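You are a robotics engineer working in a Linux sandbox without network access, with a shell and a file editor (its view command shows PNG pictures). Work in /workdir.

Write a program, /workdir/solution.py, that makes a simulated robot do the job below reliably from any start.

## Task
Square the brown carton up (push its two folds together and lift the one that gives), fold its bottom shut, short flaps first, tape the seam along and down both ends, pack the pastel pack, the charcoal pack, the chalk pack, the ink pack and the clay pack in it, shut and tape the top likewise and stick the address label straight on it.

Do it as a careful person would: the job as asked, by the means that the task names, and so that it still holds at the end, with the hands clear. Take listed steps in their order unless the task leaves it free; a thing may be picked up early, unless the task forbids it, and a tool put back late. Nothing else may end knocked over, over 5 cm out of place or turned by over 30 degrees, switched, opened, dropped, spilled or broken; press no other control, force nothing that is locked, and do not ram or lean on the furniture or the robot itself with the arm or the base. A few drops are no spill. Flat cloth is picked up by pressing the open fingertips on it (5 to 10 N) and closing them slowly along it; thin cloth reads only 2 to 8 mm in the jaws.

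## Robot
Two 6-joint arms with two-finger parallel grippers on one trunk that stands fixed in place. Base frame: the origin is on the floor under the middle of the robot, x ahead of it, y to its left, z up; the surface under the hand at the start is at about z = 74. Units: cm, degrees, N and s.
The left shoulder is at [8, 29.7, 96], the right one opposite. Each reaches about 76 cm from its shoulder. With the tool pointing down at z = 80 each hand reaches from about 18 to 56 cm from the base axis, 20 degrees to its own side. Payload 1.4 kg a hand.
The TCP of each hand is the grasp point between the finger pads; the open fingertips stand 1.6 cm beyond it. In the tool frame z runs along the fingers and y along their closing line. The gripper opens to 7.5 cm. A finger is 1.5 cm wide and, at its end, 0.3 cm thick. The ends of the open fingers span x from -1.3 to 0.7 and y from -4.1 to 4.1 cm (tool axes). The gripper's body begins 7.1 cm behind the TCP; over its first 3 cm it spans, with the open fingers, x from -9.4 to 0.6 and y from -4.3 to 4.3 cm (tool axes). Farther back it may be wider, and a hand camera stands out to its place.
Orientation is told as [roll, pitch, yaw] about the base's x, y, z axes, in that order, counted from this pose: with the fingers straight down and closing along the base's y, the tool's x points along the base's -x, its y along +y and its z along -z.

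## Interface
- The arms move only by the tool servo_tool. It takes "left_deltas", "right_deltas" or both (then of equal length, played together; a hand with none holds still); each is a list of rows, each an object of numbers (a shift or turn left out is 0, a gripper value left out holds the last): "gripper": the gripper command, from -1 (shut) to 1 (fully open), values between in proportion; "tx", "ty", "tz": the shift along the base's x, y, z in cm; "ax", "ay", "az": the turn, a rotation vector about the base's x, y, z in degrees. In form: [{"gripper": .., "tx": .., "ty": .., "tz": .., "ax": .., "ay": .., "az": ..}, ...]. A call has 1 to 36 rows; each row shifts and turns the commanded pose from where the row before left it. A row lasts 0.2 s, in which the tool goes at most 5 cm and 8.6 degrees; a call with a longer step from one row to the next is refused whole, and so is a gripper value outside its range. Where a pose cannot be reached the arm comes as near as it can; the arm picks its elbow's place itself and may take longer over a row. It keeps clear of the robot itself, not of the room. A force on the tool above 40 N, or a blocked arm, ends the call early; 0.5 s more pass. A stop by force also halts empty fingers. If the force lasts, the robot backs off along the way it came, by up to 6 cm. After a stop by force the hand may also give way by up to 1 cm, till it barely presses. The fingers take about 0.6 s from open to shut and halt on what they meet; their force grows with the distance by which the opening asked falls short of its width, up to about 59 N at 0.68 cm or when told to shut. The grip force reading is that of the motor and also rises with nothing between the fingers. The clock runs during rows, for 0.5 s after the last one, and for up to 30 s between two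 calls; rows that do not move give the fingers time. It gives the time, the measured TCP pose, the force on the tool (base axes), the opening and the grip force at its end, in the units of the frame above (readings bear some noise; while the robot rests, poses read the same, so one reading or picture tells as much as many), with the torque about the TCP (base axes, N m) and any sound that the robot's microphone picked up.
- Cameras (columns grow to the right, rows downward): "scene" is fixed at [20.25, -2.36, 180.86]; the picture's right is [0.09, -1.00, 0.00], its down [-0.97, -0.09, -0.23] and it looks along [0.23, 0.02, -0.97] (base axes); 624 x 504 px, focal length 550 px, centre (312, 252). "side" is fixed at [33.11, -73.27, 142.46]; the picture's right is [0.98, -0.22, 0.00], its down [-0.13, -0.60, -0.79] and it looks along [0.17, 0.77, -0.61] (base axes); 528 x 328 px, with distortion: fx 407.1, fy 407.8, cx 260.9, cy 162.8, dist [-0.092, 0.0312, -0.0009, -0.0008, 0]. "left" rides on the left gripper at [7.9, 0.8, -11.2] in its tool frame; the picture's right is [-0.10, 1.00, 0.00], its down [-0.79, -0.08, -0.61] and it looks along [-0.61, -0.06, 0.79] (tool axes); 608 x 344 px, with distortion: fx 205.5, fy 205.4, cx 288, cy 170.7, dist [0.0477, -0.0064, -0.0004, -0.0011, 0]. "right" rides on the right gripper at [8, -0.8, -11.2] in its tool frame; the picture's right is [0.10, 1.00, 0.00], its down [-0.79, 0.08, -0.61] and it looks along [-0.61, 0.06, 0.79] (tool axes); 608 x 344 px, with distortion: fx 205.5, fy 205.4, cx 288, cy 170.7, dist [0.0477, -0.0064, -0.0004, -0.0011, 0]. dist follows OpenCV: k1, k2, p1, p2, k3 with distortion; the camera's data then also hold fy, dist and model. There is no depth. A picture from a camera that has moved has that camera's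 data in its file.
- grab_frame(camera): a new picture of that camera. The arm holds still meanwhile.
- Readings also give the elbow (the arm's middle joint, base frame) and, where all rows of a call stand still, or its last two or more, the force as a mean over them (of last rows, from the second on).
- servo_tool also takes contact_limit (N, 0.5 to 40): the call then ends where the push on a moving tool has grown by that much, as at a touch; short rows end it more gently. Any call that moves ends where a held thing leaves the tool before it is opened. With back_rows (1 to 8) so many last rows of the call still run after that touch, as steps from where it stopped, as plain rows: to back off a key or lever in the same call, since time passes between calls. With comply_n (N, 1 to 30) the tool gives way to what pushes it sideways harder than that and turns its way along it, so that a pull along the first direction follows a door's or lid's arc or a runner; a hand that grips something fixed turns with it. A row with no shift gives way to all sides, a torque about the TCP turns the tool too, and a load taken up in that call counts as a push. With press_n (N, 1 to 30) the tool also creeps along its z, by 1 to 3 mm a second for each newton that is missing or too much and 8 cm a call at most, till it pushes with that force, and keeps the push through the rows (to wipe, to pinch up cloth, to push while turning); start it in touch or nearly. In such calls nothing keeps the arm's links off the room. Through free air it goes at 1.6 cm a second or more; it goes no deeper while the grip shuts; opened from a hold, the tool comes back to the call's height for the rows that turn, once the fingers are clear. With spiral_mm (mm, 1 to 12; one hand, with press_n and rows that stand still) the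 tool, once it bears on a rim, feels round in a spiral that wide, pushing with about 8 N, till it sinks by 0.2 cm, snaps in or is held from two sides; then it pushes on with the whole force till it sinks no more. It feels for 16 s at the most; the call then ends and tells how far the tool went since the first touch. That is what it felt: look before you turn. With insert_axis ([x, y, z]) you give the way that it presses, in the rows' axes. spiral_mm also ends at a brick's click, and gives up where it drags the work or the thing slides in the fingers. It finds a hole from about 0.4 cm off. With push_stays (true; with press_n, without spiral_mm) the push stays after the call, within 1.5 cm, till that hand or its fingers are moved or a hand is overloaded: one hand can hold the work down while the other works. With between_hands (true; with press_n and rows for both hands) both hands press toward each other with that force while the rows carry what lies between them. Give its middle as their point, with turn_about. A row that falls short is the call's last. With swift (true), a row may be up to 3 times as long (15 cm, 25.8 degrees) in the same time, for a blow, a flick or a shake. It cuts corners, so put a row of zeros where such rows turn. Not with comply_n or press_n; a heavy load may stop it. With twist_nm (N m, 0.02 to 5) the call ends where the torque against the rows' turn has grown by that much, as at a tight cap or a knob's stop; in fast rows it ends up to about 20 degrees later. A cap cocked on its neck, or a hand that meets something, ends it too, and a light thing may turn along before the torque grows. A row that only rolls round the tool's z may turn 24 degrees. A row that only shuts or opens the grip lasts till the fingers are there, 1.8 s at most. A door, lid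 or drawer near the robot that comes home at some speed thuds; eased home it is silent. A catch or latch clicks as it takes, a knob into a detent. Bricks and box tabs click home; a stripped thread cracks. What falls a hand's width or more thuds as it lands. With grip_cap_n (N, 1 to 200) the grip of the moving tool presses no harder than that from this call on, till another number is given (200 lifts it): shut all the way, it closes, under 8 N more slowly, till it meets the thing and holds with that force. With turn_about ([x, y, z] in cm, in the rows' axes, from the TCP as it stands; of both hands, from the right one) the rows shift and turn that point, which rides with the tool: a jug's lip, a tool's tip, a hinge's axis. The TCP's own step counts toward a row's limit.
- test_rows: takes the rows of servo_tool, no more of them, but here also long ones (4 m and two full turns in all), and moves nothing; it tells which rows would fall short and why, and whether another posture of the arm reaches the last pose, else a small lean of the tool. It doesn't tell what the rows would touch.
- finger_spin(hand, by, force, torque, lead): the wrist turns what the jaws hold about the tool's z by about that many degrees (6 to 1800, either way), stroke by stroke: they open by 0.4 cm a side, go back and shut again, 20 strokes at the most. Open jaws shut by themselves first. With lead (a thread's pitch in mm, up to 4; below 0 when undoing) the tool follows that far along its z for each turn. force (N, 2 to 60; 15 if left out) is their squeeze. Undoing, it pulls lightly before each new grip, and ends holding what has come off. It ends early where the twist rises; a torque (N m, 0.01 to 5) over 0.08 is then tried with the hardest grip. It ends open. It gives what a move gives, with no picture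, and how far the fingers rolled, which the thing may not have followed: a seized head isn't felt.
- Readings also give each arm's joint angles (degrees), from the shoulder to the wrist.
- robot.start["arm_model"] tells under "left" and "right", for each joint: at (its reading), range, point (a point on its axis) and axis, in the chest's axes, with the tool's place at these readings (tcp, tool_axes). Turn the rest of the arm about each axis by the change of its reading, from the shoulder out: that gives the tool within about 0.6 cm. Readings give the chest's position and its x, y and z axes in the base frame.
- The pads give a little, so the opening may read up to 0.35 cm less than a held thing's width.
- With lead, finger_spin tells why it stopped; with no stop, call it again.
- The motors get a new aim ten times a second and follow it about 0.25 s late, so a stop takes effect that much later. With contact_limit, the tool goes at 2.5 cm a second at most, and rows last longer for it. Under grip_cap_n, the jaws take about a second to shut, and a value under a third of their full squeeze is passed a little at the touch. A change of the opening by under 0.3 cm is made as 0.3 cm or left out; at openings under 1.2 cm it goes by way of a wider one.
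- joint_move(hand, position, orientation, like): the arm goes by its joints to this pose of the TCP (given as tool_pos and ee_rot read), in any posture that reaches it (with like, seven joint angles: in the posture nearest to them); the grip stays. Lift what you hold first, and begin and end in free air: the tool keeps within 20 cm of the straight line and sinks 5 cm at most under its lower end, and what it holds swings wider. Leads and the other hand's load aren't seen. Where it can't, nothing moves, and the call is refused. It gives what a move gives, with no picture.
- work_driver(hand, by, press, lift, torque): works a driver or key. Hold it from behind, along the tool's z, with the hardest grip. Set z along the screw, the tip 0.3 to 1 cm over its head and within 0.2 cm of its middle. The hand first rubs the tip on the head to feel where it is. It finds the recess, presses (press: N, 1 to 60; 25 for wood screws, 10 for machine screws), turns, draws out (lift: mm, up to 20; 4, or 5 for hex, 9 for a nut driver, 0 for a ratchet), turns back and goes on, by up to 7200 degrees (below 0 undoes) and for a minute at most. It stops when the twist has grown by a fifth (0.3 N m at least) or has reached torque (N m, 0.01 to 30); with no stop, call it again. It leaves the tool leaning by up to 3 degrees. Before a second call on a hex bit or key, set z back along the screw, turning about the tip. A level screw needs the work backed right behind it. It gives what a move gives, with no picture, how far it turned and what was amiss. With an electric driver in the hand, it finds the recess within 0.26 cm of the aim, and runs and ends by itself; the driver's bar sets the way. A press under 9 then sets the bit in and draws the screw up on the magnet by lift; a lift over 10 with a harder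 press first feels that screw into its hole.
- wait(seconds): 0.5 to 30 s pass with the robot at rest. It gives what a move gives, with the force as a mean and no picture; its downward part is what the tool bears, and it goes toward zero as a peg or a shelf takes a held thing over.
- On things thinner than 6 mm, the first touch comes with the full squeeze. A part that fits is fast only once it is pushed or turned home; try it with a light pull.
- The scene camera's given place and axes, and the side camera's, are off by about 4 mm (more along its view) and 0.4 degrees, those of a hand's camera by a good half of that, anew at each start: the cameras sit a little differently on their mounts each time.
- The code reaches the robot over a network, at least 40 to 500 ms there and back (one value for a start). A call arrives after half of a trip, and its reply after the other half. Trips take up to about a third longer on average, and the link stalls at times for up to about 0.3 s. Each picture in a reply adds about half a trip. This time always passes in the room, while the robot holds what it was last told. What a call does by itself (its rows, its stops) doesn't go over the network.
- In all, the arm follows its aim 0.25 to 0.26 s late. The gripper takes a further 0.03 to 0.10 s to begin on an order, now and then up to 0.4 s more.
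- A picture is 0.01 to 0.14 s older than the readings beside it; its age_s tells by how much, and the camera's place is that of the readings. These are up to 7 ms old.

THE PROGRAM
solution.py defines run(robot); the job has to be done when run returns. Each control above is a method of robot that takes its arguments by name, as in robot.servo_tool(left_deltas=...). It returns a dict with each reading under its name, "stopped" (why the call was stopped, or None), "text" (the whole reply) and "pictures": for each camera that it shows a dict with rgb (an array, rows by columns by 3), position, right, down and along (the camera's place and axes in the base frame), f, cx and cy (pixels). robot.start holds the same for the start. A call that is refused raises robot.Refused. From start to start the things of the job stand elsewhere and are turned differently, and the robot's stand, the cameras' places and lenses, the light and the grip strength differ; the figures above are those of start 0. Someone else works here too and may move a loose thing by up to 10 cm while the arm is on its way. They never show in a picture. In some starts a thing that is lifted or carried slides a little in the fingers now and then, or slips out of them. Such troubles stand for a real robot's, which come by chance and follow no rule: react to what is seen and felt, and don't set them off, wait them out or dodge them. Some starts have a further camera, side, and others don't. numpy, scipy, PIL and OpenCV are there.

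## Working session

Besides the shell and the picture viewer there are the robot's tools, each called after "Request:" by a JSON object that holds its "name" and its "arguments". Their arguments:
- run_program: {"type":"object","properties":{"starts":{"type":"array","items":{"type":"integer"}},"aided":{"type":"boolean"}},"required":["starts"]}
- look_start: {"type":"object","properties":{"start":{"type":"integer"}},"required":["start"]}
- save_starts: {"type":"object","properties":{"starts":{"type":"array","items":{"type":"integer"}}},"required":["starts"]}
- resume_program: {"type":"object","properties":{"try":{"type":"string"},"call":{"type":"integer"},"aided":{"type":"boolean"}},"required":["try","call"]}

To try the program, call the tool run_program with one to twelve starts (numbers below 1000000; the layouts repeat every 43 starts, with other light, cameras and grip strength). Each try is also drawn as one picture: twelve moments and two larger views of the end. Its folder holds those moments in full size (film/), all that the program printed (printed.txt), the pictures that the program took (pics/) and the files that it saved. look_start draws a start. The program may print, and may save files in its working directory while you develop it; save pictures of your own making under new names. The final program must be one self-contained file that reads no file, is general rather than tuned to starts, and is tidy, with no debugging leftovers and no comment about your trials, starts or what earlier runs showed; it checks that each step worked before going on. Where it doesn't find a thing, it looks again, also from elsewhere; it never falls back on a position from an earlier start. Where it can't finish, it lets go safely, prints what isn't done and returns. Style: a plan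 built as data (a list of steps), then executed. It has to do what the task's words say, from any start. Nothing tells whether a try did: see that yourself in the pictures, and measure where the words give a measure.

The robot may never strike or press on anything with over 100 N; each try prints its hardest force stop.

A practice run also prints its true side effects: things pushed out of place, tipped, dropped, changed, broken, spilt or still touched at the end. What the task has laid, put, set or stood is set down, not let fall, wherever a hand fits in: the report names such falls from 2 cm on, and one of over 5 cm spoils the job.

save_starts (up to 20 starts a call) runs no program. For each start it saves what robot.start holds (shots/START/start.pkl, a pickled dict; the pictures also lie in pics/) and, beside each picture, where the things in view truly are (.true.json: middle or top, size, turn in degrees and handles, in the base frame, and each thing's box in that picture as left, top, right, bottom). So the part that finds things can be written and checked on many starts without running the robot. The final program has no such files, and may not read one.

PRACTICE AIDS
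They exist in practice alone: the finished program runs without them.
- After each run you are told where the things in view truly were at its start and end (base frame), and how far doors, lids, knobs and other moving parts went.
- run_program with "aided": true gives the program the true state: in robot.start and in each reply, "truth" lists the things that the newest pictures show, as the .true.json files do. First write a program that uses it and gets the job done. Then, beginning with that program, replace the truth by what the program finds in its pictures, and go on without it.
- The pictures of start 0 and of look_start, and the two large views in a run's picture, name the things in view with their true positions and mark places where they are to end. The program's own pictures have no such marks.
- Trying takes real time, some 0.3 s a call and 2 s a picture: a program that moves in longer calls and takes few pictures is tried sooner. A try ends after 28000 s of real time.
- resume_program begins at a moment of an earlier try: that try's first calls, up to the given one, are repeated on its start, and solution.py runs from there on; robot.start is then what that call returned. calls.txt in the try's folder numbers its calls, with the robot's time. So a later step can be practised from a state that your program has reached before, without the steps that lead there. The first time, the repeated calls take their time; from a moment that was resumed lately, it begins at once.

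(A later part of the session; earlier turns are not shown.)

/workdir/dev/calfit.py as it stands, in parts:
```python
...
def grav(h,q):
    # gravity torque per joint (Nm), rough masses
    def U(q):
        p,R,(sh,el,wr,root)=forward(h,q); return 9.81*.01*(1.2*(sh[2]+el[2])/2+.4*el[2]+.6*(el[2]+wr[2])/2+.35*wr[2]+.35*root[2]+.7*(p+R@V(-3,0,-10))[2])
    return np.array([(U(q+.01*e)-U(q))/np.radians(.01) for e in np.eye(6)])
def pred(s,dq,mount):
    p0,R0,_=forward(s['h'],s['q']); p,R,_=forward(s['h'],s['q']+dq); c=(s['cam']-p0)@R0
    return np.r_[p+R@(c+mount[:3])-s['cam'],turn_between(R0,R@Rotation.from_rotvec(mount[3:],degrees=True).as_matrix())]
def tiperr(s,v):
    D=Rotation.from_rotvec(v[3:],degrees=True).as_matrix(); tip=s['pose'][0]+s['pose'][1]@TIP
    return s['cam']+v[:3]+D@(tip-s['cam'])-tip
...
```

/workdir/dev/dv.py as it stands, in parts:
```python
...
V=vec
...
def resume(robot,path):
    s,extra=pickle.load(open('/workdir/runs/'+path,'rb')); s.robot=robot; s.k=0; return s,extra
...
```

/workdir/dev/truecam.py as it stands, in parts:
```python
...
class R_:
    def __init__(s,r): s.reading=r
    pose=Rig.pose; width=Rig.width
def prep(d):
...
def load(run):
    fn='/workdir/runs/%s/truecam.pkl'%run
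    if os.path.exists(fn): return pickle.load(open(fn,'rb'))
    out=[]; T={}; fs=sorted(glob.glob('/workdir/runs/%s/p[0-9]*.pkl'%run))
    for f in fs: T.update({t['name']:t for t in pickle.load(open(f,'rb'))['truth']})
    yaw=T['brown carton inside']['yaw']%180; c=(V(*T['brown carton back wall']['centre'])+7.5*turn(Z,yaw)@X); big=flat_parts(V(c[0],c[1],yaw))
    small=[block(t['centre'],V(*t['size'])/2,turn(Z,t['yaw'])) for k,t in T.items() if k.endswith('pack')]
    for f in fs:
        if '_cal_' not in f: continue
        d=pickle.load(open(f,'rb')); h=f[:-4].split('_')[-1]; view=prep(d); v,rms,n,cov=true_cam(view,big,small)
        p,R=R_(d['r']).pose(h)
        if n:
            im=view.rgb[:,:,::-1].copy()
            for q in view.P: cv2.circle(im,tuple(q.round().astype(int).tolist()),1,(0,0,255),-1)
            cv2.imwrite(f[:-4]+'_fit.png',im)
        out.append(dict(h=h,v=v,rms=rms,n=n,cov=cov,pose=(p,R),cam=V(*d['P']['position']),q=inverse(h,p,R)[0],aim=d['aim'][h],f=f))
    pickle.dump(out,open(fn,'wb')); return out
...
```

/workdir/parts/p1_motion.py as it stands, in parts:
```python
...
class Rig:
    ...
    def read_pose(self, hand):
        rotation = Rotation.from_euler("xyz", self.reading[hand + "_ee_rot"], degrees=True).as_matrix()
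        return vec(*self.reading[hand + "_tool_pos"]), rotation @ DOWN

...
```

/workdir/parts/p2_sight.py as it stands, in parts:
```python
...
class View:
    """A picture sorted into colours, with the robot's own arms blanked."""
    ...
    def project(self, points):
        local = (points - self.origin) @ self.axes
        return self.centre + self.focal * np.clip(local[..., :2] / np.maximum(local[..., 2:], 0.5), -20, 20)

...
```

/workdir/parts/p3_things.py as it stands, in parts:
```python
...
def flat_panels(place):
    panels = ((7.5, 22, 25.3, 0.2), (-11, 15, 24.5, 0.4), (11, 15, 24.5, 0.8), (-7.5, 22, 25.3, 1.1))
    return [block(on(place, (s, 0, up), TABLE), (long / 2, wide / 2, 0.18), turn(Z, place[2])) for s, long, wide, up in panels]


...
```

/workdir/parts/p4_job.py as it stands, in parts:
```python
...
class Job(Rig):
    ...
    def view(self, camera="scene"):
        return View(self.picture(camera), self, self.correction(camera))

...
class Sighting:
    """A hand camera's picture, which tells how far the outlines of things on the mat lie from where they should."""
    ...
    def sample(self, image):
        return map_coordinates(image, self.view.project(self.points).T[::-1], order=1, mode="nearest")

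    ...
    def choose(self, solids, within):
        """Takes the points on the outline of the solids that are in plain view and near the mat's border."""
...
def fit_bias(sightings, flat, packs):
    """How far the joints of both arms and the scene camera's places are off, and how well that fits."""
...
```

```bash
cd /workdir/dev; export OMP_NUM_THREADS=1; cat > t_cal2.py <<'E'
from dv import *
class R_(Job):
    def __init__(s,r): s.reading=r; s.bias=dict.fromkeys(SIDE,np.zeros(6))
def sight(run):
    g,_=resume(None,run+'/ck_00.pkl'); S=[]
    for f in sorted(glob.glob('/workdir/runs/%s/p0*_s01_[lr]*.pkl'%run)):
        d=pickle.load(open(f,'rb')); h=f[:-4].split('_')[-1]; r=R_(d['r']); S.append(Sighting(h,r.read_pose(h),View(d['P'],r)))
    return g,S
if __name__=='__main__':
    g,S=sight(sys.argv[1]); flat,packs=flat_panels(g.places['flat']),[g.solids[k] for k in PACKS]
    t=time.time(); v,fit=fit_bias(S,flat,packs); print(v,fit,time.time()-t); ims=[]
    for s in S:
        s.choose(flat+packs,99); im=s.view.rgb[:,:,::-1].copy(); im[s.inside>0]//=2; im[s.free==0]=80
        for q,e in zip(s.view.project(s.points),s.sample(s.inside)): cv2.circle(im,tuple(q.round().astype(int).tolist()),1,(0,0,255) if abs(e)>2 else (0,255,0),-1)
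        ims.append(im[:290,40:568])
    cv2.imwrite('../v/m.png',np.vstack([np.hstack(ims[i:i+3]) for i in (0,3,6)]))
E
python t_cal2.py 088_start39
```

```text
[ 0.1  -1.68  0.68  1.67  1.59  0.95  0.68 -0.06  1.02 -3.65  1.91  2.42  0.49  0.02] 0.4744525547445255 1.212745189666748
```

View /workdir/v/m.png

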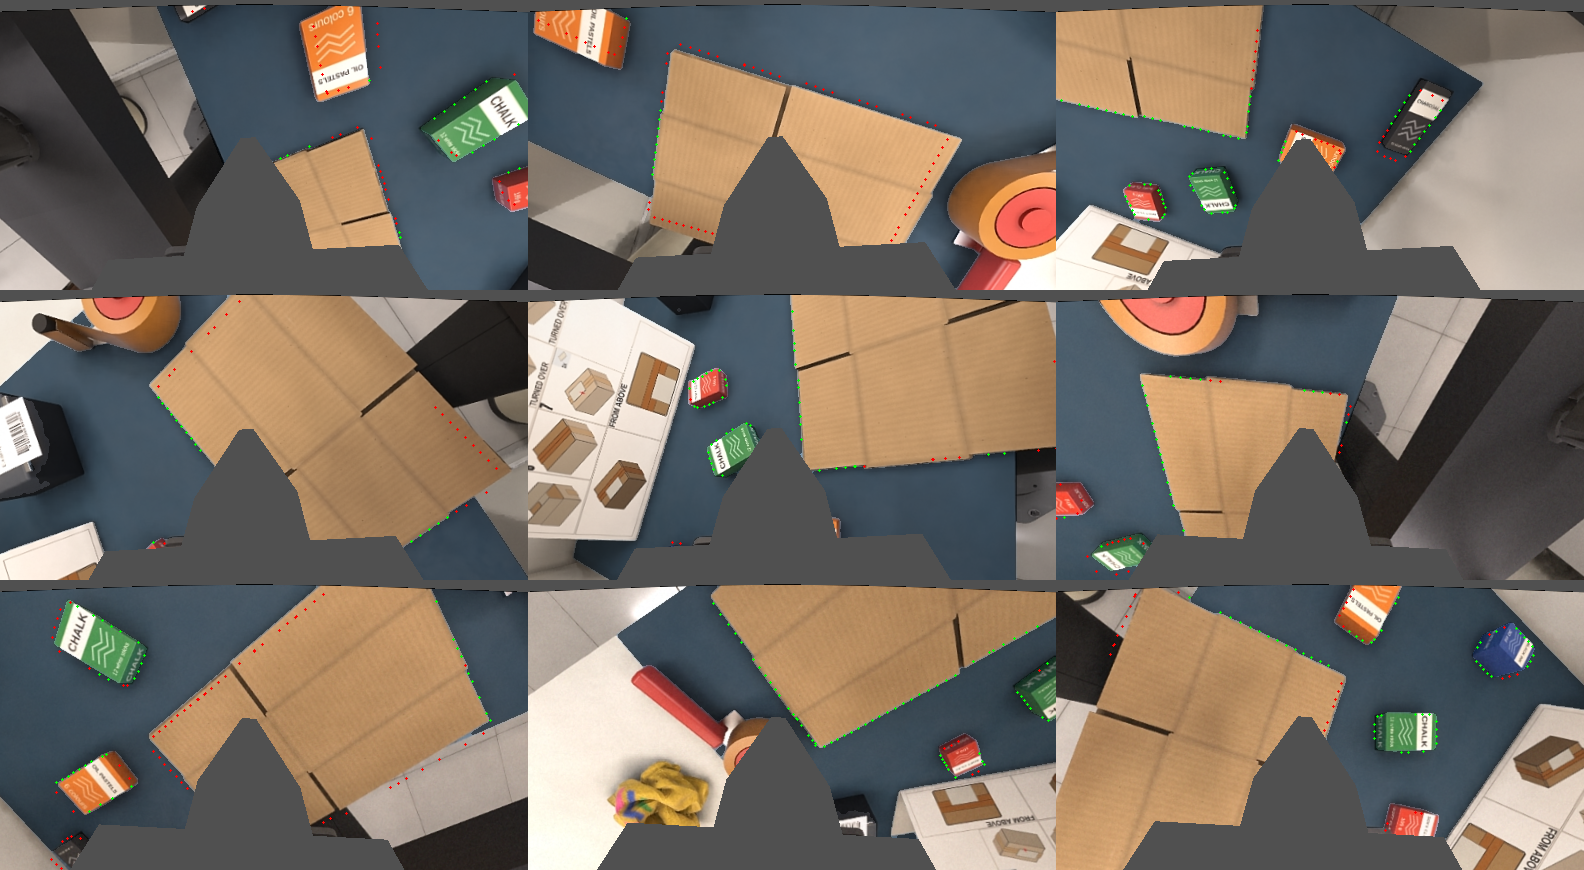

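```bash
cd /workdir/dev; export OMP_NUM_THREADS=1; sed -i "s/if '_cal_' not in f: continue/if '_cal_' not in f and '_s01_l' not in f and '_s01_r' not in f: continue/; s/    pose=Rig.pose; width=Rig.width/    pose=Rig.read_pose; width=Rig.width/" truecam.py
cat > calfit2.py <<'E'
import sys; a=sys.argv[1:]; sys.argv=sys.argv[:1]
from calfit import *
from t_cal2 import *
REF={10:((0,.6,-.7,1.4,.3,-2.9),(-1.8,1.6,-1.2,2.1,-2.5,2.9)),39:((-.2,.9,-1.4,2.5,1.9,0),(1.4,-1.4,1.9,-3.3,2.4,3.5)),14:((.7,-.2,.6,-1.2,1.6,1),(-.6,1.5,-1.7,2.1,.2,-2))}
for n in REF:
    for s in load('088_start%d'%n):
        p=pred(s,V(*REF[n][s['h']=='right']),np.zeros(6)); R=s['pose'][1]
        print(n,s['h'][0],'n%d rms%.1f sd%.1f'%(s['n'],s['rms'],np.sqrt(np.trace(s['cov'][3:,3:]))),s['q'].round().astype(int),'g',grav(s['h'],s['q'])[3:].round(1),'tip',(tiperr(s,s['v'])-tiperr(s,p)).round(1),'rot',(s['v']-p)[3:].round(1),((s['v']-p)[3:]@R).round(1))
E
python calfit2.py; grep -h flat ../runs/088_start39/log.txt
```

```text
10 l n51 rms0.8 sd1.4 [ 29  11 112  65  94 -75] g [0.2 0.1 0. ] tip [-0.  -0.6 -1.5] rot [-1.  -1.3 -0.3] [-1.5 -0.6  0.3]
10 l n45 rms0.3 sd1.6 [ 55  42  75  61 109 -94] g [-0.   0.2 -0. ] tip [ 0.6  1.4 -0.1] rot [-2.5  1.5  0.9] [-1.  -2.6 -1.3]
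10 l n78 rms0.8 sd0.7 [  9  15 102  65  86  37] g [ 0.1 -0.1  0. ] tip [ 1.  -0.6 -0.1] rot [0.1 0.3 0.2] [-0.3  0.2 -0.2]
10 l n63 rms0.5 sd2.0 [28 40 88 41 52 91] g [-0.2 -0.3  0. ] tip [ 0.9  0.  -0.8] rot [0.7 0.4 0.3] [-0.4 -0.5 -0.6]
10 l n67 rms0.7 sd1.6 [ -2  14 140  -7  45 102] g [-0.6 -0.3  0. ] tip [ 0.8 -0.2 -0.6] rot [0.1 0.7 0.1] [-0.4 -0.2 -0.5]
10 r n49 rms0.7 sd2.3 [ 29  11 112  66  94 -74] g [0.2 0.1 0. ] tip [ 0.3 -0.  -1.6] rot [ 0.5 -2.6 -0.2] [2.6 0.  0.5]
10 r n60 rms1.0 sd1.0 [ 55  41  76  61 109 -95] g [-0.   0.2 -0. ] tip [ 0.1 -0.3  0.5] rot [-1.3 -0.4  0.1] [-0.8  1.  -0.4]
10 r n78 rms0.8 sd1.6 [  8  15 102  64  86  37] g [ 0.1 -0.1  0. ] tip [ 0.7 -0.3 -0.7] rot [-0.4 -1.6  0.6] [-0.3 -1.5 -0.7]
10 r n130 rms0.7 sd0.6 [28 41 87 41 52 91] g [-0.2 -0.3  0. ] tip [ 0.2 -0.5 -0.1] rot [-1.   0.4 -0. ] [ 0.7 -0.7  0.4]
10 r n55 rms0.5 sd1.4 [ -2  12 140  -6  45 102] g [-0.6 -0.3  0. ] tip [ 0.4 -0.4 -0.4] rot [0.1 0.6 0.8] [ 0.9  0.3 -0. ]
39 l n54 rms0.8 sd1.2 [ 29  11 111  66  95 -75] g [0.2 0.1 0. ] tip [-0.3 -0.5 -1. ] rot [ 1.1 -3.1  0.3] [-2.7  1.7 -0.8]
39 l n56 rms0.8 sd1.9 [ 55  42  75  61 109 -94] g [-0.   0.2 -0. ] tip [ 1.2 -5.6 -0.7] rot [14.3  1.8  1.9] [13.   5.8  2.7]
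39 l n99 rms0.9 sd0.9 [  9  15 102  64  86  38] g [ 0.1 -0.1  0. ] tip [ 0.2 -0.9 -0.3] rot [ 0.6 -1.3  0.2] [ 0.2 -1.4 -0.2]
39 l n27 rms0.7 sd2.5 [28 41 86 42 52 91] g [-0.2 -0.3  0. ] tip [-1.1 -3.4  0.8] rot [10.9 -3.7  4.1] [ -0.  -11.9  -2.6]
39 l n58 rms1.0 sd2.2 [ -2  13 140  -6  45 102] g [-0.6 -0.3  0. ] tip [ 0.1 -0.4  2.2] rot [-1.   4.5 -0.1] [-3.   0.2 -3.5]
39 r n66 rms0.8 sd0.8 [ 29  11 112  66  94 -74] g [0.2 0.1 0. ] tip [-0.5  0.1 -0.2] rot [ 0.5 -1.3 -0.4] [ 1.4 -0.3  0.5]
39 r n67 rms1.0 sd1.0 [ 55  42  75  62 109 -94] g [-0.   0.2 -0. ] tip [-0.3  0.5 -0.2] rot [-1.   1.1 -0.8] [-1.6 -0.5  0.3]
39 r n70 rms0.6 sd1.2 [  8  15 102  65  86  37] g [ 0.1 -0.1  0. ] tip [-0.9  0.3  0.4] rot [-1.  -1.6 -0.6] [ 0.  -1.9  0.5]
39 r n70 rms0.9 sd0.9 [28 41 87 42 52 91] g [-0.2 -0.4  0. ] tip [-0.4 -0.3 -0.2] rot [-0.5 -0.8 -0.9] [-0.8 -0.9  0.4]
39 r n51 rms0.5 sd1.2 [ -2  13 140  -6  45 102] g [-0.6 -0.3  0. ] tip [-0.4 -0.5 -0. ] rot [-0.6 -1.  -0.1] [-0.7 -0.4 -0.9]
14 l n74 rms0.9 sd1.2 [ 29  11 111  66  94 -74] g [0.2 0.1 0. ] tip [-0.4 -0.5 -0. ] rot [ 0.4 -1.4  0.4] [-1.2  0.6 -0.7]
14 l n59 rms0.7 sd1.3 [ 55  42  75  61 109 -94] g [-0.   0.2 -0. ] tip [-0.2  0.3  0.1] rot [-0.2  0.1 -0.1] [-0.2 -0.2  0.1]
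14 l n105 rms1.0 sd1.2 [  8  15 102  65  86  37] g [ 0.1 -0.1  0. ] tip [-0.1 -0.2 -0. ] rot [ 0.5 -0.8  0.1] [-0.1 -0.9 -0.1]
14 l n48 rms0.6 sd1.7 [28 41 87 42 52 91] g [-0.2 -0.3  0. ] tip [ 0.7  0.2 -0.1] rot [1.  1.7 0.2] [-1.4 -0.2 -1.3]
14 l n59 rms1.1 sd2.1 [ -2  13 140  -6  45 102] g [-0.6 -0.3  0. ] tip [2.1 0.1 0.2] rot [ 0.3  6.4 -0.4] [-4.8 -1.3 -4.1]
14 r n66 rms0.9 sd1.9 [ 29  11 113  66  94 -75] g [0.2 0.1 0. ] tip [-0.2 -0.3  0.6] rot [-0.4 -1.8 -0.3] [1.6 0.8 0.6]
14 r n91 rms1.0 sd0.8 [ 55  42  75  61 109 -95] g [-0.   0.2 -0. ] tip [ 0.4 -0.   0.3] rot [-0.2 -0.7  0.3] [ 0.3  0.7 -0.2]
14 r n110 rms1.0 sd0.8 [  8  15 102  65  85  37] g [ 0.1 -0.1  0. ] tip [0.6 0.3 0.3] rot [0.2 1.1 0.9] [ 0.4  1.1 -0.8]
14 r n92 rms0.8 sd0.8 [28 41 87 42 52 92] g [-0.2 -0.3  0. ] tip [0.1 0.2 0.3] rot [-0.8  0.5  0.4] [ 0.9 -0.4  0.1]
14 r n44 rms0.6 sd1.2 [ -2  13 140  -7  45 102] g [-0.6 -0.3  0. ] tip [-0.8  0.5  0.1] rot [-0.  -1.5  0.9] [-0.4  0.6 -1.6]
[3 t6] seek flat [33.9 -4.1 99.8] err [-0.5  0.1 -0.2]
```

```bash
cd /workdir; ls; wc -l parts/*.py; cat solution.py; cat dev/dv.py
```

```text
dev
mont.py
parts
pics
runs
shots
solution.py
st.py
start0
v
   93 parts/p0_head.py
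  263 parts/p1_motion.py
  148 parts/p2_sight.py
  178 parts/p3_things.py
  225 parts/p4_job.py
  218 parts/p5_square.py
  217 parts/p6_flaps.py
  200 parts/p7_tape.py
  158 parts/p8_packs.py
   99 parts/p9_plan.py
 1799 total
import sys; sys.path.insert(0,'/workdir/dev')
from dv import *
def run(robot):
    with logged():
        g=DRig(robot); run_plan(g,0,2)
"""dev layer: loads the parts into one namespace, adds logging, truth and checkpoints"""
import glob, pickle, os, sys, time
for _f in sorted(glob.glob('/workdir/parts/p*.py')): exec(compile(open(_f).read(),_f,'exec'),globals())
np.set_printoptions(precision=2,suppress=True,linewidth=220)
V=vec
class DRig(Job):
    def __init__(s,robot,n=0):
        Job.__init__(s,robot); s.n=n; s.truth={}; s.k=0; s.heed(robot.start); s.log=[]; s.tag=''
    def __getstate__(s): return {k:v for k,v in s.__dict__.items() if k!='robot'}
    def heed(s,r):
        for t in r.get('truth') or []: s.truth[t['name']]=t
        if r.get('pictures'):
            s.last={t['name']:t for t in r.get('truth') or []}; s.aided=bool(s.truth)
            if 'scene' in r['pictures'] and s.last:
                c,yaw,_,_=true_carton(s,s.last)
                if c is not None and yaw==yaw: s.true_box=V(*c[:2],yaw)
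    def call(s,control,**kw):
        s.n+=1; r=Rig.call(s,control,**kw); s.heed(r)
        for l in r.get('text','').split('\n'):
            if any(w in l.lower() for w in ('sound','heard','micro')): print('   SOUND [%d]'%s.n,l[:200])
        if control=='servo_tool' and 'out of reach' in r['text']: print('   !! [%d]'%s.n,[l[:200] for l in r['text'].split('\n') if 'out of reach' in l])
        elif r.get('stopped') and 'contact_limit' not in kw:
            print('   !! [%d]'%s.n,r['stopped'][:110])
            for h in SIDE: s.show(h)
        return r
    def route(s,h,goal,width,ignore):
        w=Rig.route(s,h,goal,width,ignore); q=np.array([np.interp(np.linspace(0,3,31),range(4),j) for j in w.T]).T; c=s.clearance(h,q,width,ignore)
        if c[3:-3].min()<2: print('   route',h,'[%d] clearance'%s.n,c[::3].round(1))
        return w
    def show(s,h,tag=''):
        p,R=s.pose(h); q,m=inverse(h,*s.aim[h])
        print(f"[{s.n}] {tag} {h[0]} t{s.reading['clock']} p{p.round(1)} e{(p-s.aim[h][0]).round(1)} r{turn_between(s.aim[h][1],R).round(0)} m{m:.0f} F{s.force(h)} w{s.width(h)}")
    def pic(s,cam,name=''):
        r=s.call('grab_frame',camera=cam); P=r['pictures'][cam]; s.k+=1; name=f'p{s.k:03d}_{name}_{cam}'
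        cv2.imwrite(name+'.png',P['rgb'][:,:,::-1])
        pickle.dump(dict(P=P,r={k:v for k,v in s.reading.items() if k not in('pictures','arm_model')},truth=r.get('truth'),aim=dict(s.aim),offset=s.offset,bias=s.bias,places=dict(s.places),n=s.n),open(name+'.pkl','wb'))
        return P
    def picture(s,camera): return s.pic(camera,s.tag)
    def save(s,name,extra=None):
        pickle.dump((s,extra),open(f'ck_{name}.pkl','wb')); print('CHECKPOINT',name,'call',s.n,'t',s.reading['clock'])
    def box(s,tag='',cam='scene'):
        r=s.call('grab_frame',camera=cam); T={t['name']:t for t in r['truth']}
        W={k:V(*T[n]['centre']) for k,n in (('f','brown carton'),('b','brown carton back wall'),('l','brown carton left wall'),('r','brown carton right wall')) if n in T}
        ax=[T[n]['axis'] for n in T if n.endswith('wall')]
        fl=' '.join('%s%s%d'%(k[13],k.split()[3][0],round(t['now'])) for k,t in sorted(T.items()) if k.endswith('flap') and abs(t['now'])>1.5)
        c=(W['f']+W['b'])/2 if 'f' in W and 'b' in W else (W['l']+W['r'])/2 if 'l' in W and 'r' in W else None
        yaw=T['brown carton']['yaw']%180 if 'brown carton' in T else None
        if tag is not None: print(tag,'c',None if c is None else c.round(1),'yaw',yaw,'axis',ax[:1],'shear',s.truth['brown carton left wall']['now'],fl,'F',s.force('left').round(),s.force('right').round())
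        return c,yaw
    def world(s):
        for k,t in s.truth.items():
            if k.endswith('pack') or k in('red tape gun','label feeder'):
                s.solids[k.split()[-2] if 'gun' not in k else 'gun']=block(t['centre'],V(*t['size'])/2,turn(Z,t['yaw']))
def old(robot,path):
    sys.path.insert(0,'/workdir/dev'); o=pickle.load(open('/workdir/runs/'+path,'rb'))
    s=DRig.__new__(DRig); s.robot=type('R',(),{'start':o.r}); Rig.__init__(s,s.robot); s.robot=robot; s.aim=dict(o.cmd); s.n=o.n; s.truth=o.truth; s.k=0; return s
def resume(robot,path):
    s,extra=pickle.load(open('/workdir/runs/'+path,'rb')); s.robot=robot; s.k=0; return s,extra
import contextlib, traceback
@contextlib.contextmanager
def logged():
    with open('log.txt','w',buffering=1) as f, contextlib.redirect_stdout(f):
        try: yield
        except Exception: traceback.print_exc(file=f)
def true_place(g,k):
    t=g.truth.get({'label':'address label','gun':'red tape gun','flat':'brown carton'}.get(k,k+' pack'))
    if t is None: return None
    if k=='gun': return V(*t['handles'][0][:2],t['yaw'])
    if k=='flat': return V(*(V(*t['centre'])+7.5*V(cos(t['yaw']),sin(t['yaw']),0))[:2],t['yaw']+180)
    return V(*t['centre'][:2],t['yaw']+90)
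def err(g,k,p=None):
    t=true_place(g,k); p=g.places.get(k) if p is None else p
    return None if t is None or p is None else V(*(p-t)[:2],wrap(p[2]-t[2],180)).round(1)
def true_carton(g,T):
    W={k:V(*T[n]['centre']) for k,n in (('f','brown carton'),('b','brown carton back wall'),('l','brown carton left wall'),('r','brown carton right wall')) if n in T}
    c=(W['f']+W['b'])/2 if 'f' in W and 'b' in W else (W['l']+W['r'])/2 if 'l' in W and 'r' in W else None
    sh=g.truth.get('brown carton left wall',{}).get('now',90); yaw=T['brown carton']['yaw']%180 if 'brown carton' in T else np.nan
    fl=' '.join('%s%s%d'%(k[13],k.split()[3][0],round(t['now'])) for k,t in sorted(T.items()) if k.endswith('flap') and abs(t['now'])>2.5)
    return c,yaw,sh,fl
def fmt(a): return '%.1f'%a if isinstance(a,(float,np.floating)) else str(a.round(1)) if isinstance(a,np.ndarray) else str([fmt(x) for x in a]).replace("'",'') if isinstance(a,(list,tuple)) else str(a)
def dbg(g,*a):
    if not isinstance(g,DRig): return
    key=a[-1] if isinstance(a[-1],str) and a[-1] in('truth','roller','pack','label') and len(a)>1 else None; s=' '.join(fmt(x) for x in (a[:-1] if key else a)); x=''
    try:
        if a[0] in('seek','seek near') and a[2] is not None:
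            if a[1] in('carton','tube'):
                c,yaw,sh,fl=true_carton(g,g.last)
                if c is not None: x='err %s shear %d %s'%(fmt(V(*(a[2][:2]-c[:2]),wrap(a[2][2]-yaw,180))),sh,fl)
            elif a[1] in('label','gun','flat',*PACKS): x='err %s'%err(g,a[1],a[2])
        if key and g.aided:
            g.call('grab_frame',camera='right' if key=='roller' else 'scene'); T=g.last
            if key=='truth': c,yaw,sh,fl=true_carton(g,T); x='| c %s yaw %.0f shear %.0f %s'%(fmt(c),yaw,sh,fl)
            if key=='roller' and 'red tape gun' in T:
                p=g.true_box; t,B=axes(p); G=T['red tape gun']; H=V(*G['handles'][0])-V(*p[:2],g.crease+LID); d=V(*G['centre'])-V(*G['handles'][0])
                z=complex(d@t,d[2]); z=z/abs(z)*np.sqrt(max(9.51**2-(d@B)**2,1))*np.exp(1j*np.radians(18.9))*23.76/9.51
                x='| true '+fmt(V(H@t+z.real,H[2]+z.imag,H@B+2.5*d@B,np.degrees(np.angle(-z))-8.47))
            if key in('pack','label'):
                if key=='pack': g.call('grab_frame',camera='left')
                t=g.truth[a[1]+' pack' if key=='pack' else 'address label']; p=g.true_box; A,B=axes(p); d=V(*t['centre'])-V(*p[:2],0)
                x='| s %.1f b %.1f z %s yaw %d tilt %d'%(d@A,d@B,t['foot_top_z'],wrap(t['yaw']+90-p[2],180),t['tilt'])
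        if key=='roller': x+=' F '+fmt(g.force('right'))
    except Exception as e: x='?'+repr(e)
    print('[%d t%d]'%(g.n,g.reading['clock']),s,x)
def run_plan(g,first=0,last=99):
    """dev executor: no retries, a checkpoint after each step"""
    for i,(words,step,*args) in list(enumerate(PLAN))[first:last+1]:
        g.tag='s%02d'%i; print('=====',i,words); step(g,*args); g.save('%02d'%i)
```

```bash
cd /workdir; cat parts/p0*.py parts/p1*.py
```

```text
"""Squares up, tapes, packs, shuts and labels the brown carton.

Lengths are in cm, angles in degrees and forces in N, in the robot's base frame.
A pose is a pair (point, rotation matrix).
"""
import cv2
import numpy as np
from scipy.ndimage import distance_transform_edt, map_coordinates
from scipy.optimize import least_squares, minimize
from scipy.spatial.transform import Rotation

X, Y, Z = np.eye(3)
DOWN = np.diag([-1.0, 1.0, -1.0])
SIDE = {"left": 1, "right": -1}
TABLE = 74.0


class Failed(Exception):
    """A step did not work. It may name an earlier step from which the work has to be done again."""

    def __init__(self, words, redo=None):
        super().__init__(words)
        self.redo = redo


def vec(*values):
    return np.array(values, float)


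def norm(v):
    return np.linalg.norm(v, axis=-1)


def unit(v):
    return v / norm(v)[..., None]


def sin(degrees):
    return np.sin(np.radians(degrees))


def cos(degrees):
    return np.cos(np.radians(degrees))


def heading(v):
    return np.degrees(np.arctan2(v[..., 1], v[..., 0]))


def wrap(degrees, period=360):
    return (degrees + period / 2) % period - period / 2


def turn(axis, degrees):
    return Rotation.from_rotvec(np.multiply.outer(np.radians(degrees), unit(axis))).as_matrix()


def turn_between(a, b):
    return Rotation.from_matrix(b @ a.T).as_rotvec(degrees=True)


def frame(z, x):
    """The rotation whose z axis is z and whose x axis is nearest to x."""
    z = unit(z)
    y = unit(np.cross(z, x))
    return np.stack([np.cross(y, z), y, z], -1)


def at_height(point, z):
    return vec(point[0], point[1], z)


def shifted(pose, by):
    return pose[0] + by, pose[1]


def backed(pose, by):
    """The pose drawn back along its fingers."""
    return pose[0] - by * pose[1][:, 2], pose[1]


def compose(outer, inner):
    return outer[0] + outer[1] @ inner[0], outer[1] @ inner[1]


def undo(pose):
    return -pose[0] @ pose[1], pose[1].T


def placing(spot, point, rotation):
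    """The pose that puts a spot given in tool axes on a point."""
    return point - rotation @ spot, rotation


# ---------------------------------------------------------------- the arms

UPPER_ARM, FOREARM, WRIST, HAND, HAND_OFFSET, ELBOW_KINK = 26.4, 25.22, 7.4, 16.63, 4.4, 13.76
JOINT_LOW, JOINT_HIGH = vec(-148, -88, 27, -88, 2, -118), vec(173, 118, 175, 88, 178, 118)
JOINT_STIFFNESS = vec(80, 80, 80, 10, 10, 10) * 100
OPEN, NO_LOAD = 7.5, np.zeros((0, 4))


def arm_base(hand):
    return vec(6, 30 * SIDE[hand], 96)


def forward(hand, q):
    """Tool point, tool axes and the chain shoulder, elbow, wrist, hand for joint angles (..., 6)."""
    s = SIDE[hand]
    q1, q2, q3, q4, q5, q6 = (q[..., i, None] for i in range(6))
    out = cos(q1) * X - s * sin(q1) * Y
    side = np.cross(Z, out)
    shoulder = arm_base(hand) + 2 * out
    elbow = shoulder + UPPER_ARM * (sin(q2) * out + cos(q2) * Z)
    wrist = elbow + FOREARM * (sin(q2 + q3 - ELBOW_KINK) * out + cos(q2 + q3 - ELBOW_KINK) * Z)
    link = sin(q2 + q3 + q4) * out + cos(q2 + q3 + q4) * Z
    root = wrist + WRIST * link
    z = sin(q5) * link - s * cos(q5) * side
    across = sin(q5) * side + s * cos(q5) * link
    y = cos(q6) * across - s * sin(q6) * np.cross(z, across)
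    x = np.cross(y, z)
    return root + HAND * z + HAND_OFFSET * x, np.stack([x, y, z], -1), (shoulder, elbow, wrist, root)


def inverse(hand, point, rotation):
    """Joint angles for poses, and their margin in degrees; an arm near full stretch has little margin, too."""
    s = SIDE[hand]
    x, y, z = (rotation[..., i] for i in range(3))
    d = point - HAND * z - HAND_OFFSET * x - arm_base(hand)
    out = unit(d * (1, 1, 0))
    side = np.cross(Z, out)
    swing = np.degrees(np.arcsin(np.clip((z * side).sum(-1), -1, 1)))
    pitch = np.degrees(np.arctan2(-z[..., 2], (z * out).sum(-1)))
    link = cos(pitch)[..., None] * out - sin(pitch)[..., None] * Z
    u, v = (d * out).sum(-1) - 2 - WRIST * cos(pitch), d[..., 2] + WRIST * sin(pitch)
    span = np.hypot(u, v)
    bend = np.degrees(np.arccos(np.clip((span ** 2 - UPPER_ARM ** 2 - FOREARM ** 2) / (2 * UPPER_ARM * FOREARM), -1, cos(14.5))))
    q2 = np.degrees(np.arctan2(u, v) - np.arctan2(FOREARM * sin(bend), UPPER_ARM + FOREARM * cos(bend)))
    q3 = bend + ELBOW_KINK
    across = cos(swing)[..., None] * side - sin(swing)[..., None] * link
    roll = np.degrees(np.arctan2((np.cross(across, y) * z).sum(-1), (across * y).sum(-1)))
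    q = np.stack([-s * heading(d), q2, q3, pitch - q2 - q3 + 90, 90 + s * swing, -s * roll], -1)
    slack = UPPER_ARM + FOREARM - span
    return q, np.minimum(np.minimum(q - JOINT_LOW, JOINT_HIGH - q).min(-1), 2.5 * (slack - 0.4))


def stacked(poses):
    return np.array([pose[0] for pose in poses]), np.array([pose[1] for pose in poses])


def commands(hand, poses, bias):
    """What to ask of an arm whose joints lie so far off their readings; at a joint's limit, the tool's turn gives way."""
    points, rotations = stacked(poses)
    for _ in range(3):
        q = np.clip(inverse(hand, points, rotations)[0] - bias, JOINT_LOW + 1, JOINT_HIGH - 1)
        rotations = forward(hand, q + bias)[1]
    return list(zip(*forward(hand, q)[:2]))


def pushing(hand, pose, spot, force):
    """The aim with which the soft joints bring a spot of the tool to bear with this force at this pose."""
    q = inverse(hand, *pose)[0]
    point, rotation, _ = forward(hand, q + np.vstack([np.zeros(6), 0.01 * np.eye(6)]))
    spots = point + rotation @ spot
    torque = (spots[1:] - spots[0]) @ force / np.radians(0.01)
    return forward(hand, np.clip(q + np.degrees(torque / JOINT_STIFFNESS), JOINT_LOW + 1, JOINT_HIGH - 1))[:2]


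def bearing(hand, spot, point, rotation, force):
    """The aim with which a spot of the tool bears on a point with this force."""
    return pushing(hand, placing(spot, point, rotation), spot, force)


def hand_balls(width):
    """Balls (x, y, z, radius) in tool axes that fill the gripper and its camera."""
    finger = [(-0.3, 0.2, 1.0, 0.6), (-0.6, 0.3, -0.8, 1.0), (-2.2, 0.3, -1.0, 0.7), (-0.8, 0.7, -3.2, 1.3),
              (-3.8, 0.5, -3.4, 1.2), (-1.0, 0.9, -5.8, 1.5), (-4.0, 0.8, -5.8, 1.5), (-6.6, 0.6, -6.0, 1.3)]
    balls = [(x, s * (y + width / 2), z, r) for x, y, z, r in finger for s in (-1, 1)]
    balls += [(x, y, -8.8, 1.8) for x in (-1.2, -4.4, -7.6) for y in (-3, 0, 3)]
    balls += [(-4.4, 0, -12.5, 3.3), (1.5, 0, -12, 1.0), (4.5, 0, -12, 1.0), (8.5, 0, -12.2, 2.0)]
    return np.array(balls)


def arm_balls(hand, q, balls):
    """Centres (..., n, 3) and radii (n) of the balls of a whole arm."""
    point, rotation, (shoulder, elbow, wrist, root) = forward(hand, q)
    motor = root + 5.2 * np.cross(unit(root - wrist), unit(np.cross(Z, wrist - arm_base(hand))))
    links = [elbow + f * (wrist - elbow) for f in (0, 0.25, 0.5, 0.75, 1)] + [root, motor, (shoulder + elbow) / 2]
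    tool = point[..., None, :] + balls[:, :3] @ np.swapaxes(rotation, -1, -2)
    return np.concatenate([np.stack(links, -2), tool], -2), np.r_[5, 4, 3.6, 3.6, 4, 4, 3.4, 4.5, balls[:, 3]]


def block(centre, half, rotation=np.eye(3)):
    return vec(*centre), rotation, vec(*half)


def block_distance(solid, points):
    centre, rotation, half = solid
    d = np.abs((points - centre) @ rotation) - half
    return norm(np.maximum(d, 0)) + np.minimum(d.max(-1), 0)


def part_way(a, b, share):
    return a[0] + share * (b[0] - a[0]), Rotation.from_rotvec(share * turn_between(a[1], b[1]), degrees=True).as_matrix() @ a[1]


class Rig:
    """Moves the arms, and knows what they must keep clear of."""

    def __init__(self, robot):
        self.robot, self.reading = robot, robot.start
        self.bias = dict.fromkeys(SIDE, np.zeros(6))
        self.aim, self.asked = ({hand: self.read_pose(hand) for hand in SIDE} for _ in range(2))
        self.load = dict.fromkeys(SIDE, NO_LOAD)
        self.solids = {"table": block((80, 0, TABLE - 5), (70, 120, 5)), "mount": block((-5, 0, 86), (20, 45, 3)),
                       "mast": block((-4, 0, 130), (3, 3, 45))}
        self.random = np.random.default_rng(0)

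    def read_pose(self, hand):
        rotation = Rotation.from_euler("xyz", self.reading[hand + "_ee_rot"], degrees=True).as_matrix()
        return vec(*self.reading[hand + "_tool_pos"]), rotation @ DOWN

    def corrected(self, hand, pose):
        return forward(hand, inverse(hand, *pose)[0] + self.bias[hand])[:2]

    def pose(self, hand):
        return self.corrected(hand, self.read_pose(hand))

    def spot(self, hand, spot):
        point, rotation = self.pose(hand)
        return point + rotation @ spot

    def width(self, hand):
        return self.reading[hand + "_width"]

    def force(self, hand):
        return vec(*self.reading[hand + "_force"])

    def call(self, control, **arguments):
        reply = getattr(self.robot, control)(**arguments)
        if "left_tool_pos" in reply:
            self.reading = reply
        return reply

    def wait(self, seconds):
        self.call("wait", seconds=seconds)

    def play(self, paths, widths=None, hold=0, may_stop=False, **options):
        """Runs the hands through lists of poses, a row each. Where they may stop, it tells why they did."""
        count = max(len(path) for path in paths.values()) + hold
        paths = {hand: path + path[-1:] * (count - len(path)) for hand, path in paths.items()}
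        for first in range(0, count, 36):
            deltas = {}
            for hand, path in paths.items():
                rows = deltas[hand + "_deltas"] = []
                for pose in commands(hand, path[first:first + 36], self.bias[hand]):
                    shift, spin = pose[0] - self.asked[hand][0], turn_between(self.asked[hand][1], pose[1])
                    share = 1 / max(1, norm(shift) / 4.95, norm(spin) / 8.5)
                    rows.append(dict(zip(("tx", "ty", "tz", "ax", "ay", "az"), (share * np.r_[shift, spin]).round(4).tolist())))
                    self.asked[hand] = part_way(self.asked[hand], pose, share)
                self.aim[hand] = path[-1]
                if first == 0 and hand in (widths or {}):
                    rows[0]["gripper"] = float(np.clip(2 * widths[hand] / OPEN - 1, -1, 1))
            reply = self.call("servo_tool", **deltas, **options)
            stop = reply["stopped"] or ("out of reach" if "out of reach" in reply["text"] else None)
            if stop:
                for hand in paths:
                    self.aim[hand], self.asked[hand] = self.pose(hand), self.read_pose(hand)
                if may_stop:
                    return stop
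                raise Failed(f"the move was stopped: {stop}")
        return None

    def follow(self, ways, speed=3.0, spin=7.0, **options):
        """Moves the hands together on straight lines through lists of poses."""
        paths = {hand: [self.aim[hand]] for hand in ways}
        for goals in zip(*ways.values()):
            count = 1
            for hand, goal in zip(ways, goals):
                last = paths[hand][-1]
                joints = np.abs(inverse(hand, *goal)[0] - inverse(hand, *last)[0]).max()
                count = max(count, norm(goal[0] - last[0]) / speed, norm(turn_between(last[1], goal[1])) / spin, joints / 9)
            for hand, goal in zip(ways, goals):
                last = paths[hand][-1]
                paths[hand] += [part_way(last, goal, share) for share in np.linspace(0, 1, int(count + 1.9999))[1:]]
        return self.play({hand: path[1:] for hand, path in paths.items()}, **options)

    def line(self, hand, *poses, width=None, **options):
        return self.follow({hand: poses}, widths=None if width is None else {hand: width}, **options)

    def shift(self, hand, by, **options):
        return self.line(hand, shifted(self.aim[hand], by), **options)

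    def grip(self, hand, width, **options):
        if self.line(hand, self.aim[hand], width=width, hold=3, may_stop=True, **options):
            self.wait(0.5)

    def settle(self, hand, point, within=0.2, tries=2):
        """Takes out what friction and load leave between the tool and a point."""
        for _ in range(tries):
            error = point - self.pose(hand)[0]
            if norm(error) > within:
                self.shift(hand, error, hold=1)

    def clearance(self, hand, q, width=None, ignore=(), other=True):
        """The least gap between an arm, with its load, and the solids and the other arm."""
        balls = np.vstack([hand_balls(self.width(hand) if width is None else width), self.load[hand]])
        centres, radii = arm_balls(hand, q, balls)
        gaps = [(block_distance(solid, centres) - radii).min(-1) for name, solid in self.solids.items()
                if not name.startswith(ignore)]
        if other:
            far = "right" if hand == "left" else "left"
            balls = np.vstack([hand_balls(self.width(far)), self.load[far]])
            others, sizes = arm_balls(far, inverse(far, *self.pose(far))[0], balls)
            squares = (centres ** 2).sum(-1)[..., None] + (others ** 2).sum(-1) - 2 * centres @ others.T
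            gaps.append((np.sqrt(np.maximum(squares, 0)) - radii[:, None] - sizes).min((-1, -2)) - 1)
        return np.min(gaps, 0)

    def route(self, hand, goal, width, ignore):
        """Joint angles through which an arm gets to a pose with room to spare."""
        (start, _), (end, margin) = inverse(hand, *self.aim[hand]), inverse(hand, *goal)
        if margin < 0:
            raise Failed(f"the {hand} arm cannot reach {goal[0].round()}")
        ends = self.clearance(hand, np.array([start, end]), width, ignore)
        f = np.linspace(0, 1, 25)
        wanted = np.minimum(3, np.minimum(ends[0] - 0.3 + 8 * f, ends[1] - 0.3 + 8 * (1 - f)))
        mix = np.array([np.interp(f, (0, 1 / 3, 2 / 3, 1), row) for row in np.eye(4)]).T
        best, cost, spread = start + np.linspace(0, 1, 4)[:, None] * (end - start), np.inf, 0
        for spread in (0, 15, 25, 25, 15, 30, 10, 20, 10, 30, 10, 5):
            ways = best + np.zeros((60 if spread else 1, 1, 1))
            ways[:, 1:3] += spread * self.random.normal(size=(len(ways), 1, 6)) * (0.7, 1, 1, 1, 1, 0.5)
            ways[:, 1:3] += spread * self.random.normal(size=(len(ways), 2, 6)) * 0.4
            ways[:, 1:3] = np.clip(ways[:, 1:3], JOINT_LOW + (5, 60, 32, 2, 8, 0), JOINT_HIGH - (5, 5, 4, 2, 8, 0))
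            lack = np.maximum(wanted - self.clearance(hand, mix @ ways, width, ignore), 0).max(-1)
            costs = 400 * lack + np.abs(np.diff(ways, axis=1)).max(-1).sum(-1)
            if costs.min() < cost:
                best, cost, short = ways[costs.argmin()], costs.min(), lack[costs.argmin()]
            if short < 0.2:
                break
        if short > 2:
            raise Failed(f"the {hand} arm finds no free way to {goal[0].round()}")
        return best

    def travel(self, hand, goal, width=None, ignore=(), speed=4.6, spin=8.0, hold=0):
        """Moves a hand through free air, round what is in the way."""
        way = self.route(hand, goal, None if width is None else max(width, self.width(hand)), ignore)
        f = np.linspace(0, 3, 241)
        q = np.array([np.interp(f, range(4), joint) for joint in way.T]).T
        points, rotations, _ = forward(hand, q)
        spins = Rotation.from_matrix(rotations[1:] @ np.swapaxes(rotations[:-1], 1, 2)).magnitude()
        rows = np.max([norm(np.diff(points, axis=0)) / speed, np.degrees(spins) / spin, np.abs(np.diff(q, axis=0)).max(1) / 10], 0)
        rows = np.r_[0, np.cumsum(rows * np.interp(f[1:], (0, 0.3, 2.6, 3), (1.6, 1, 1, 1.8)) + 1e-6)]
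        marks = np.interp(np.linspace(0, rows[-1], int(rows[-1]) + 2)[1:], rows, f)
        points, rotations, _ = forward(hand, np.array([np.interp(marks, range(4), joint) for joint in way.T]).T)
        self.play({hand: list(zip(points, rotations))}, None if width is None else {hand: width}, hold)
```

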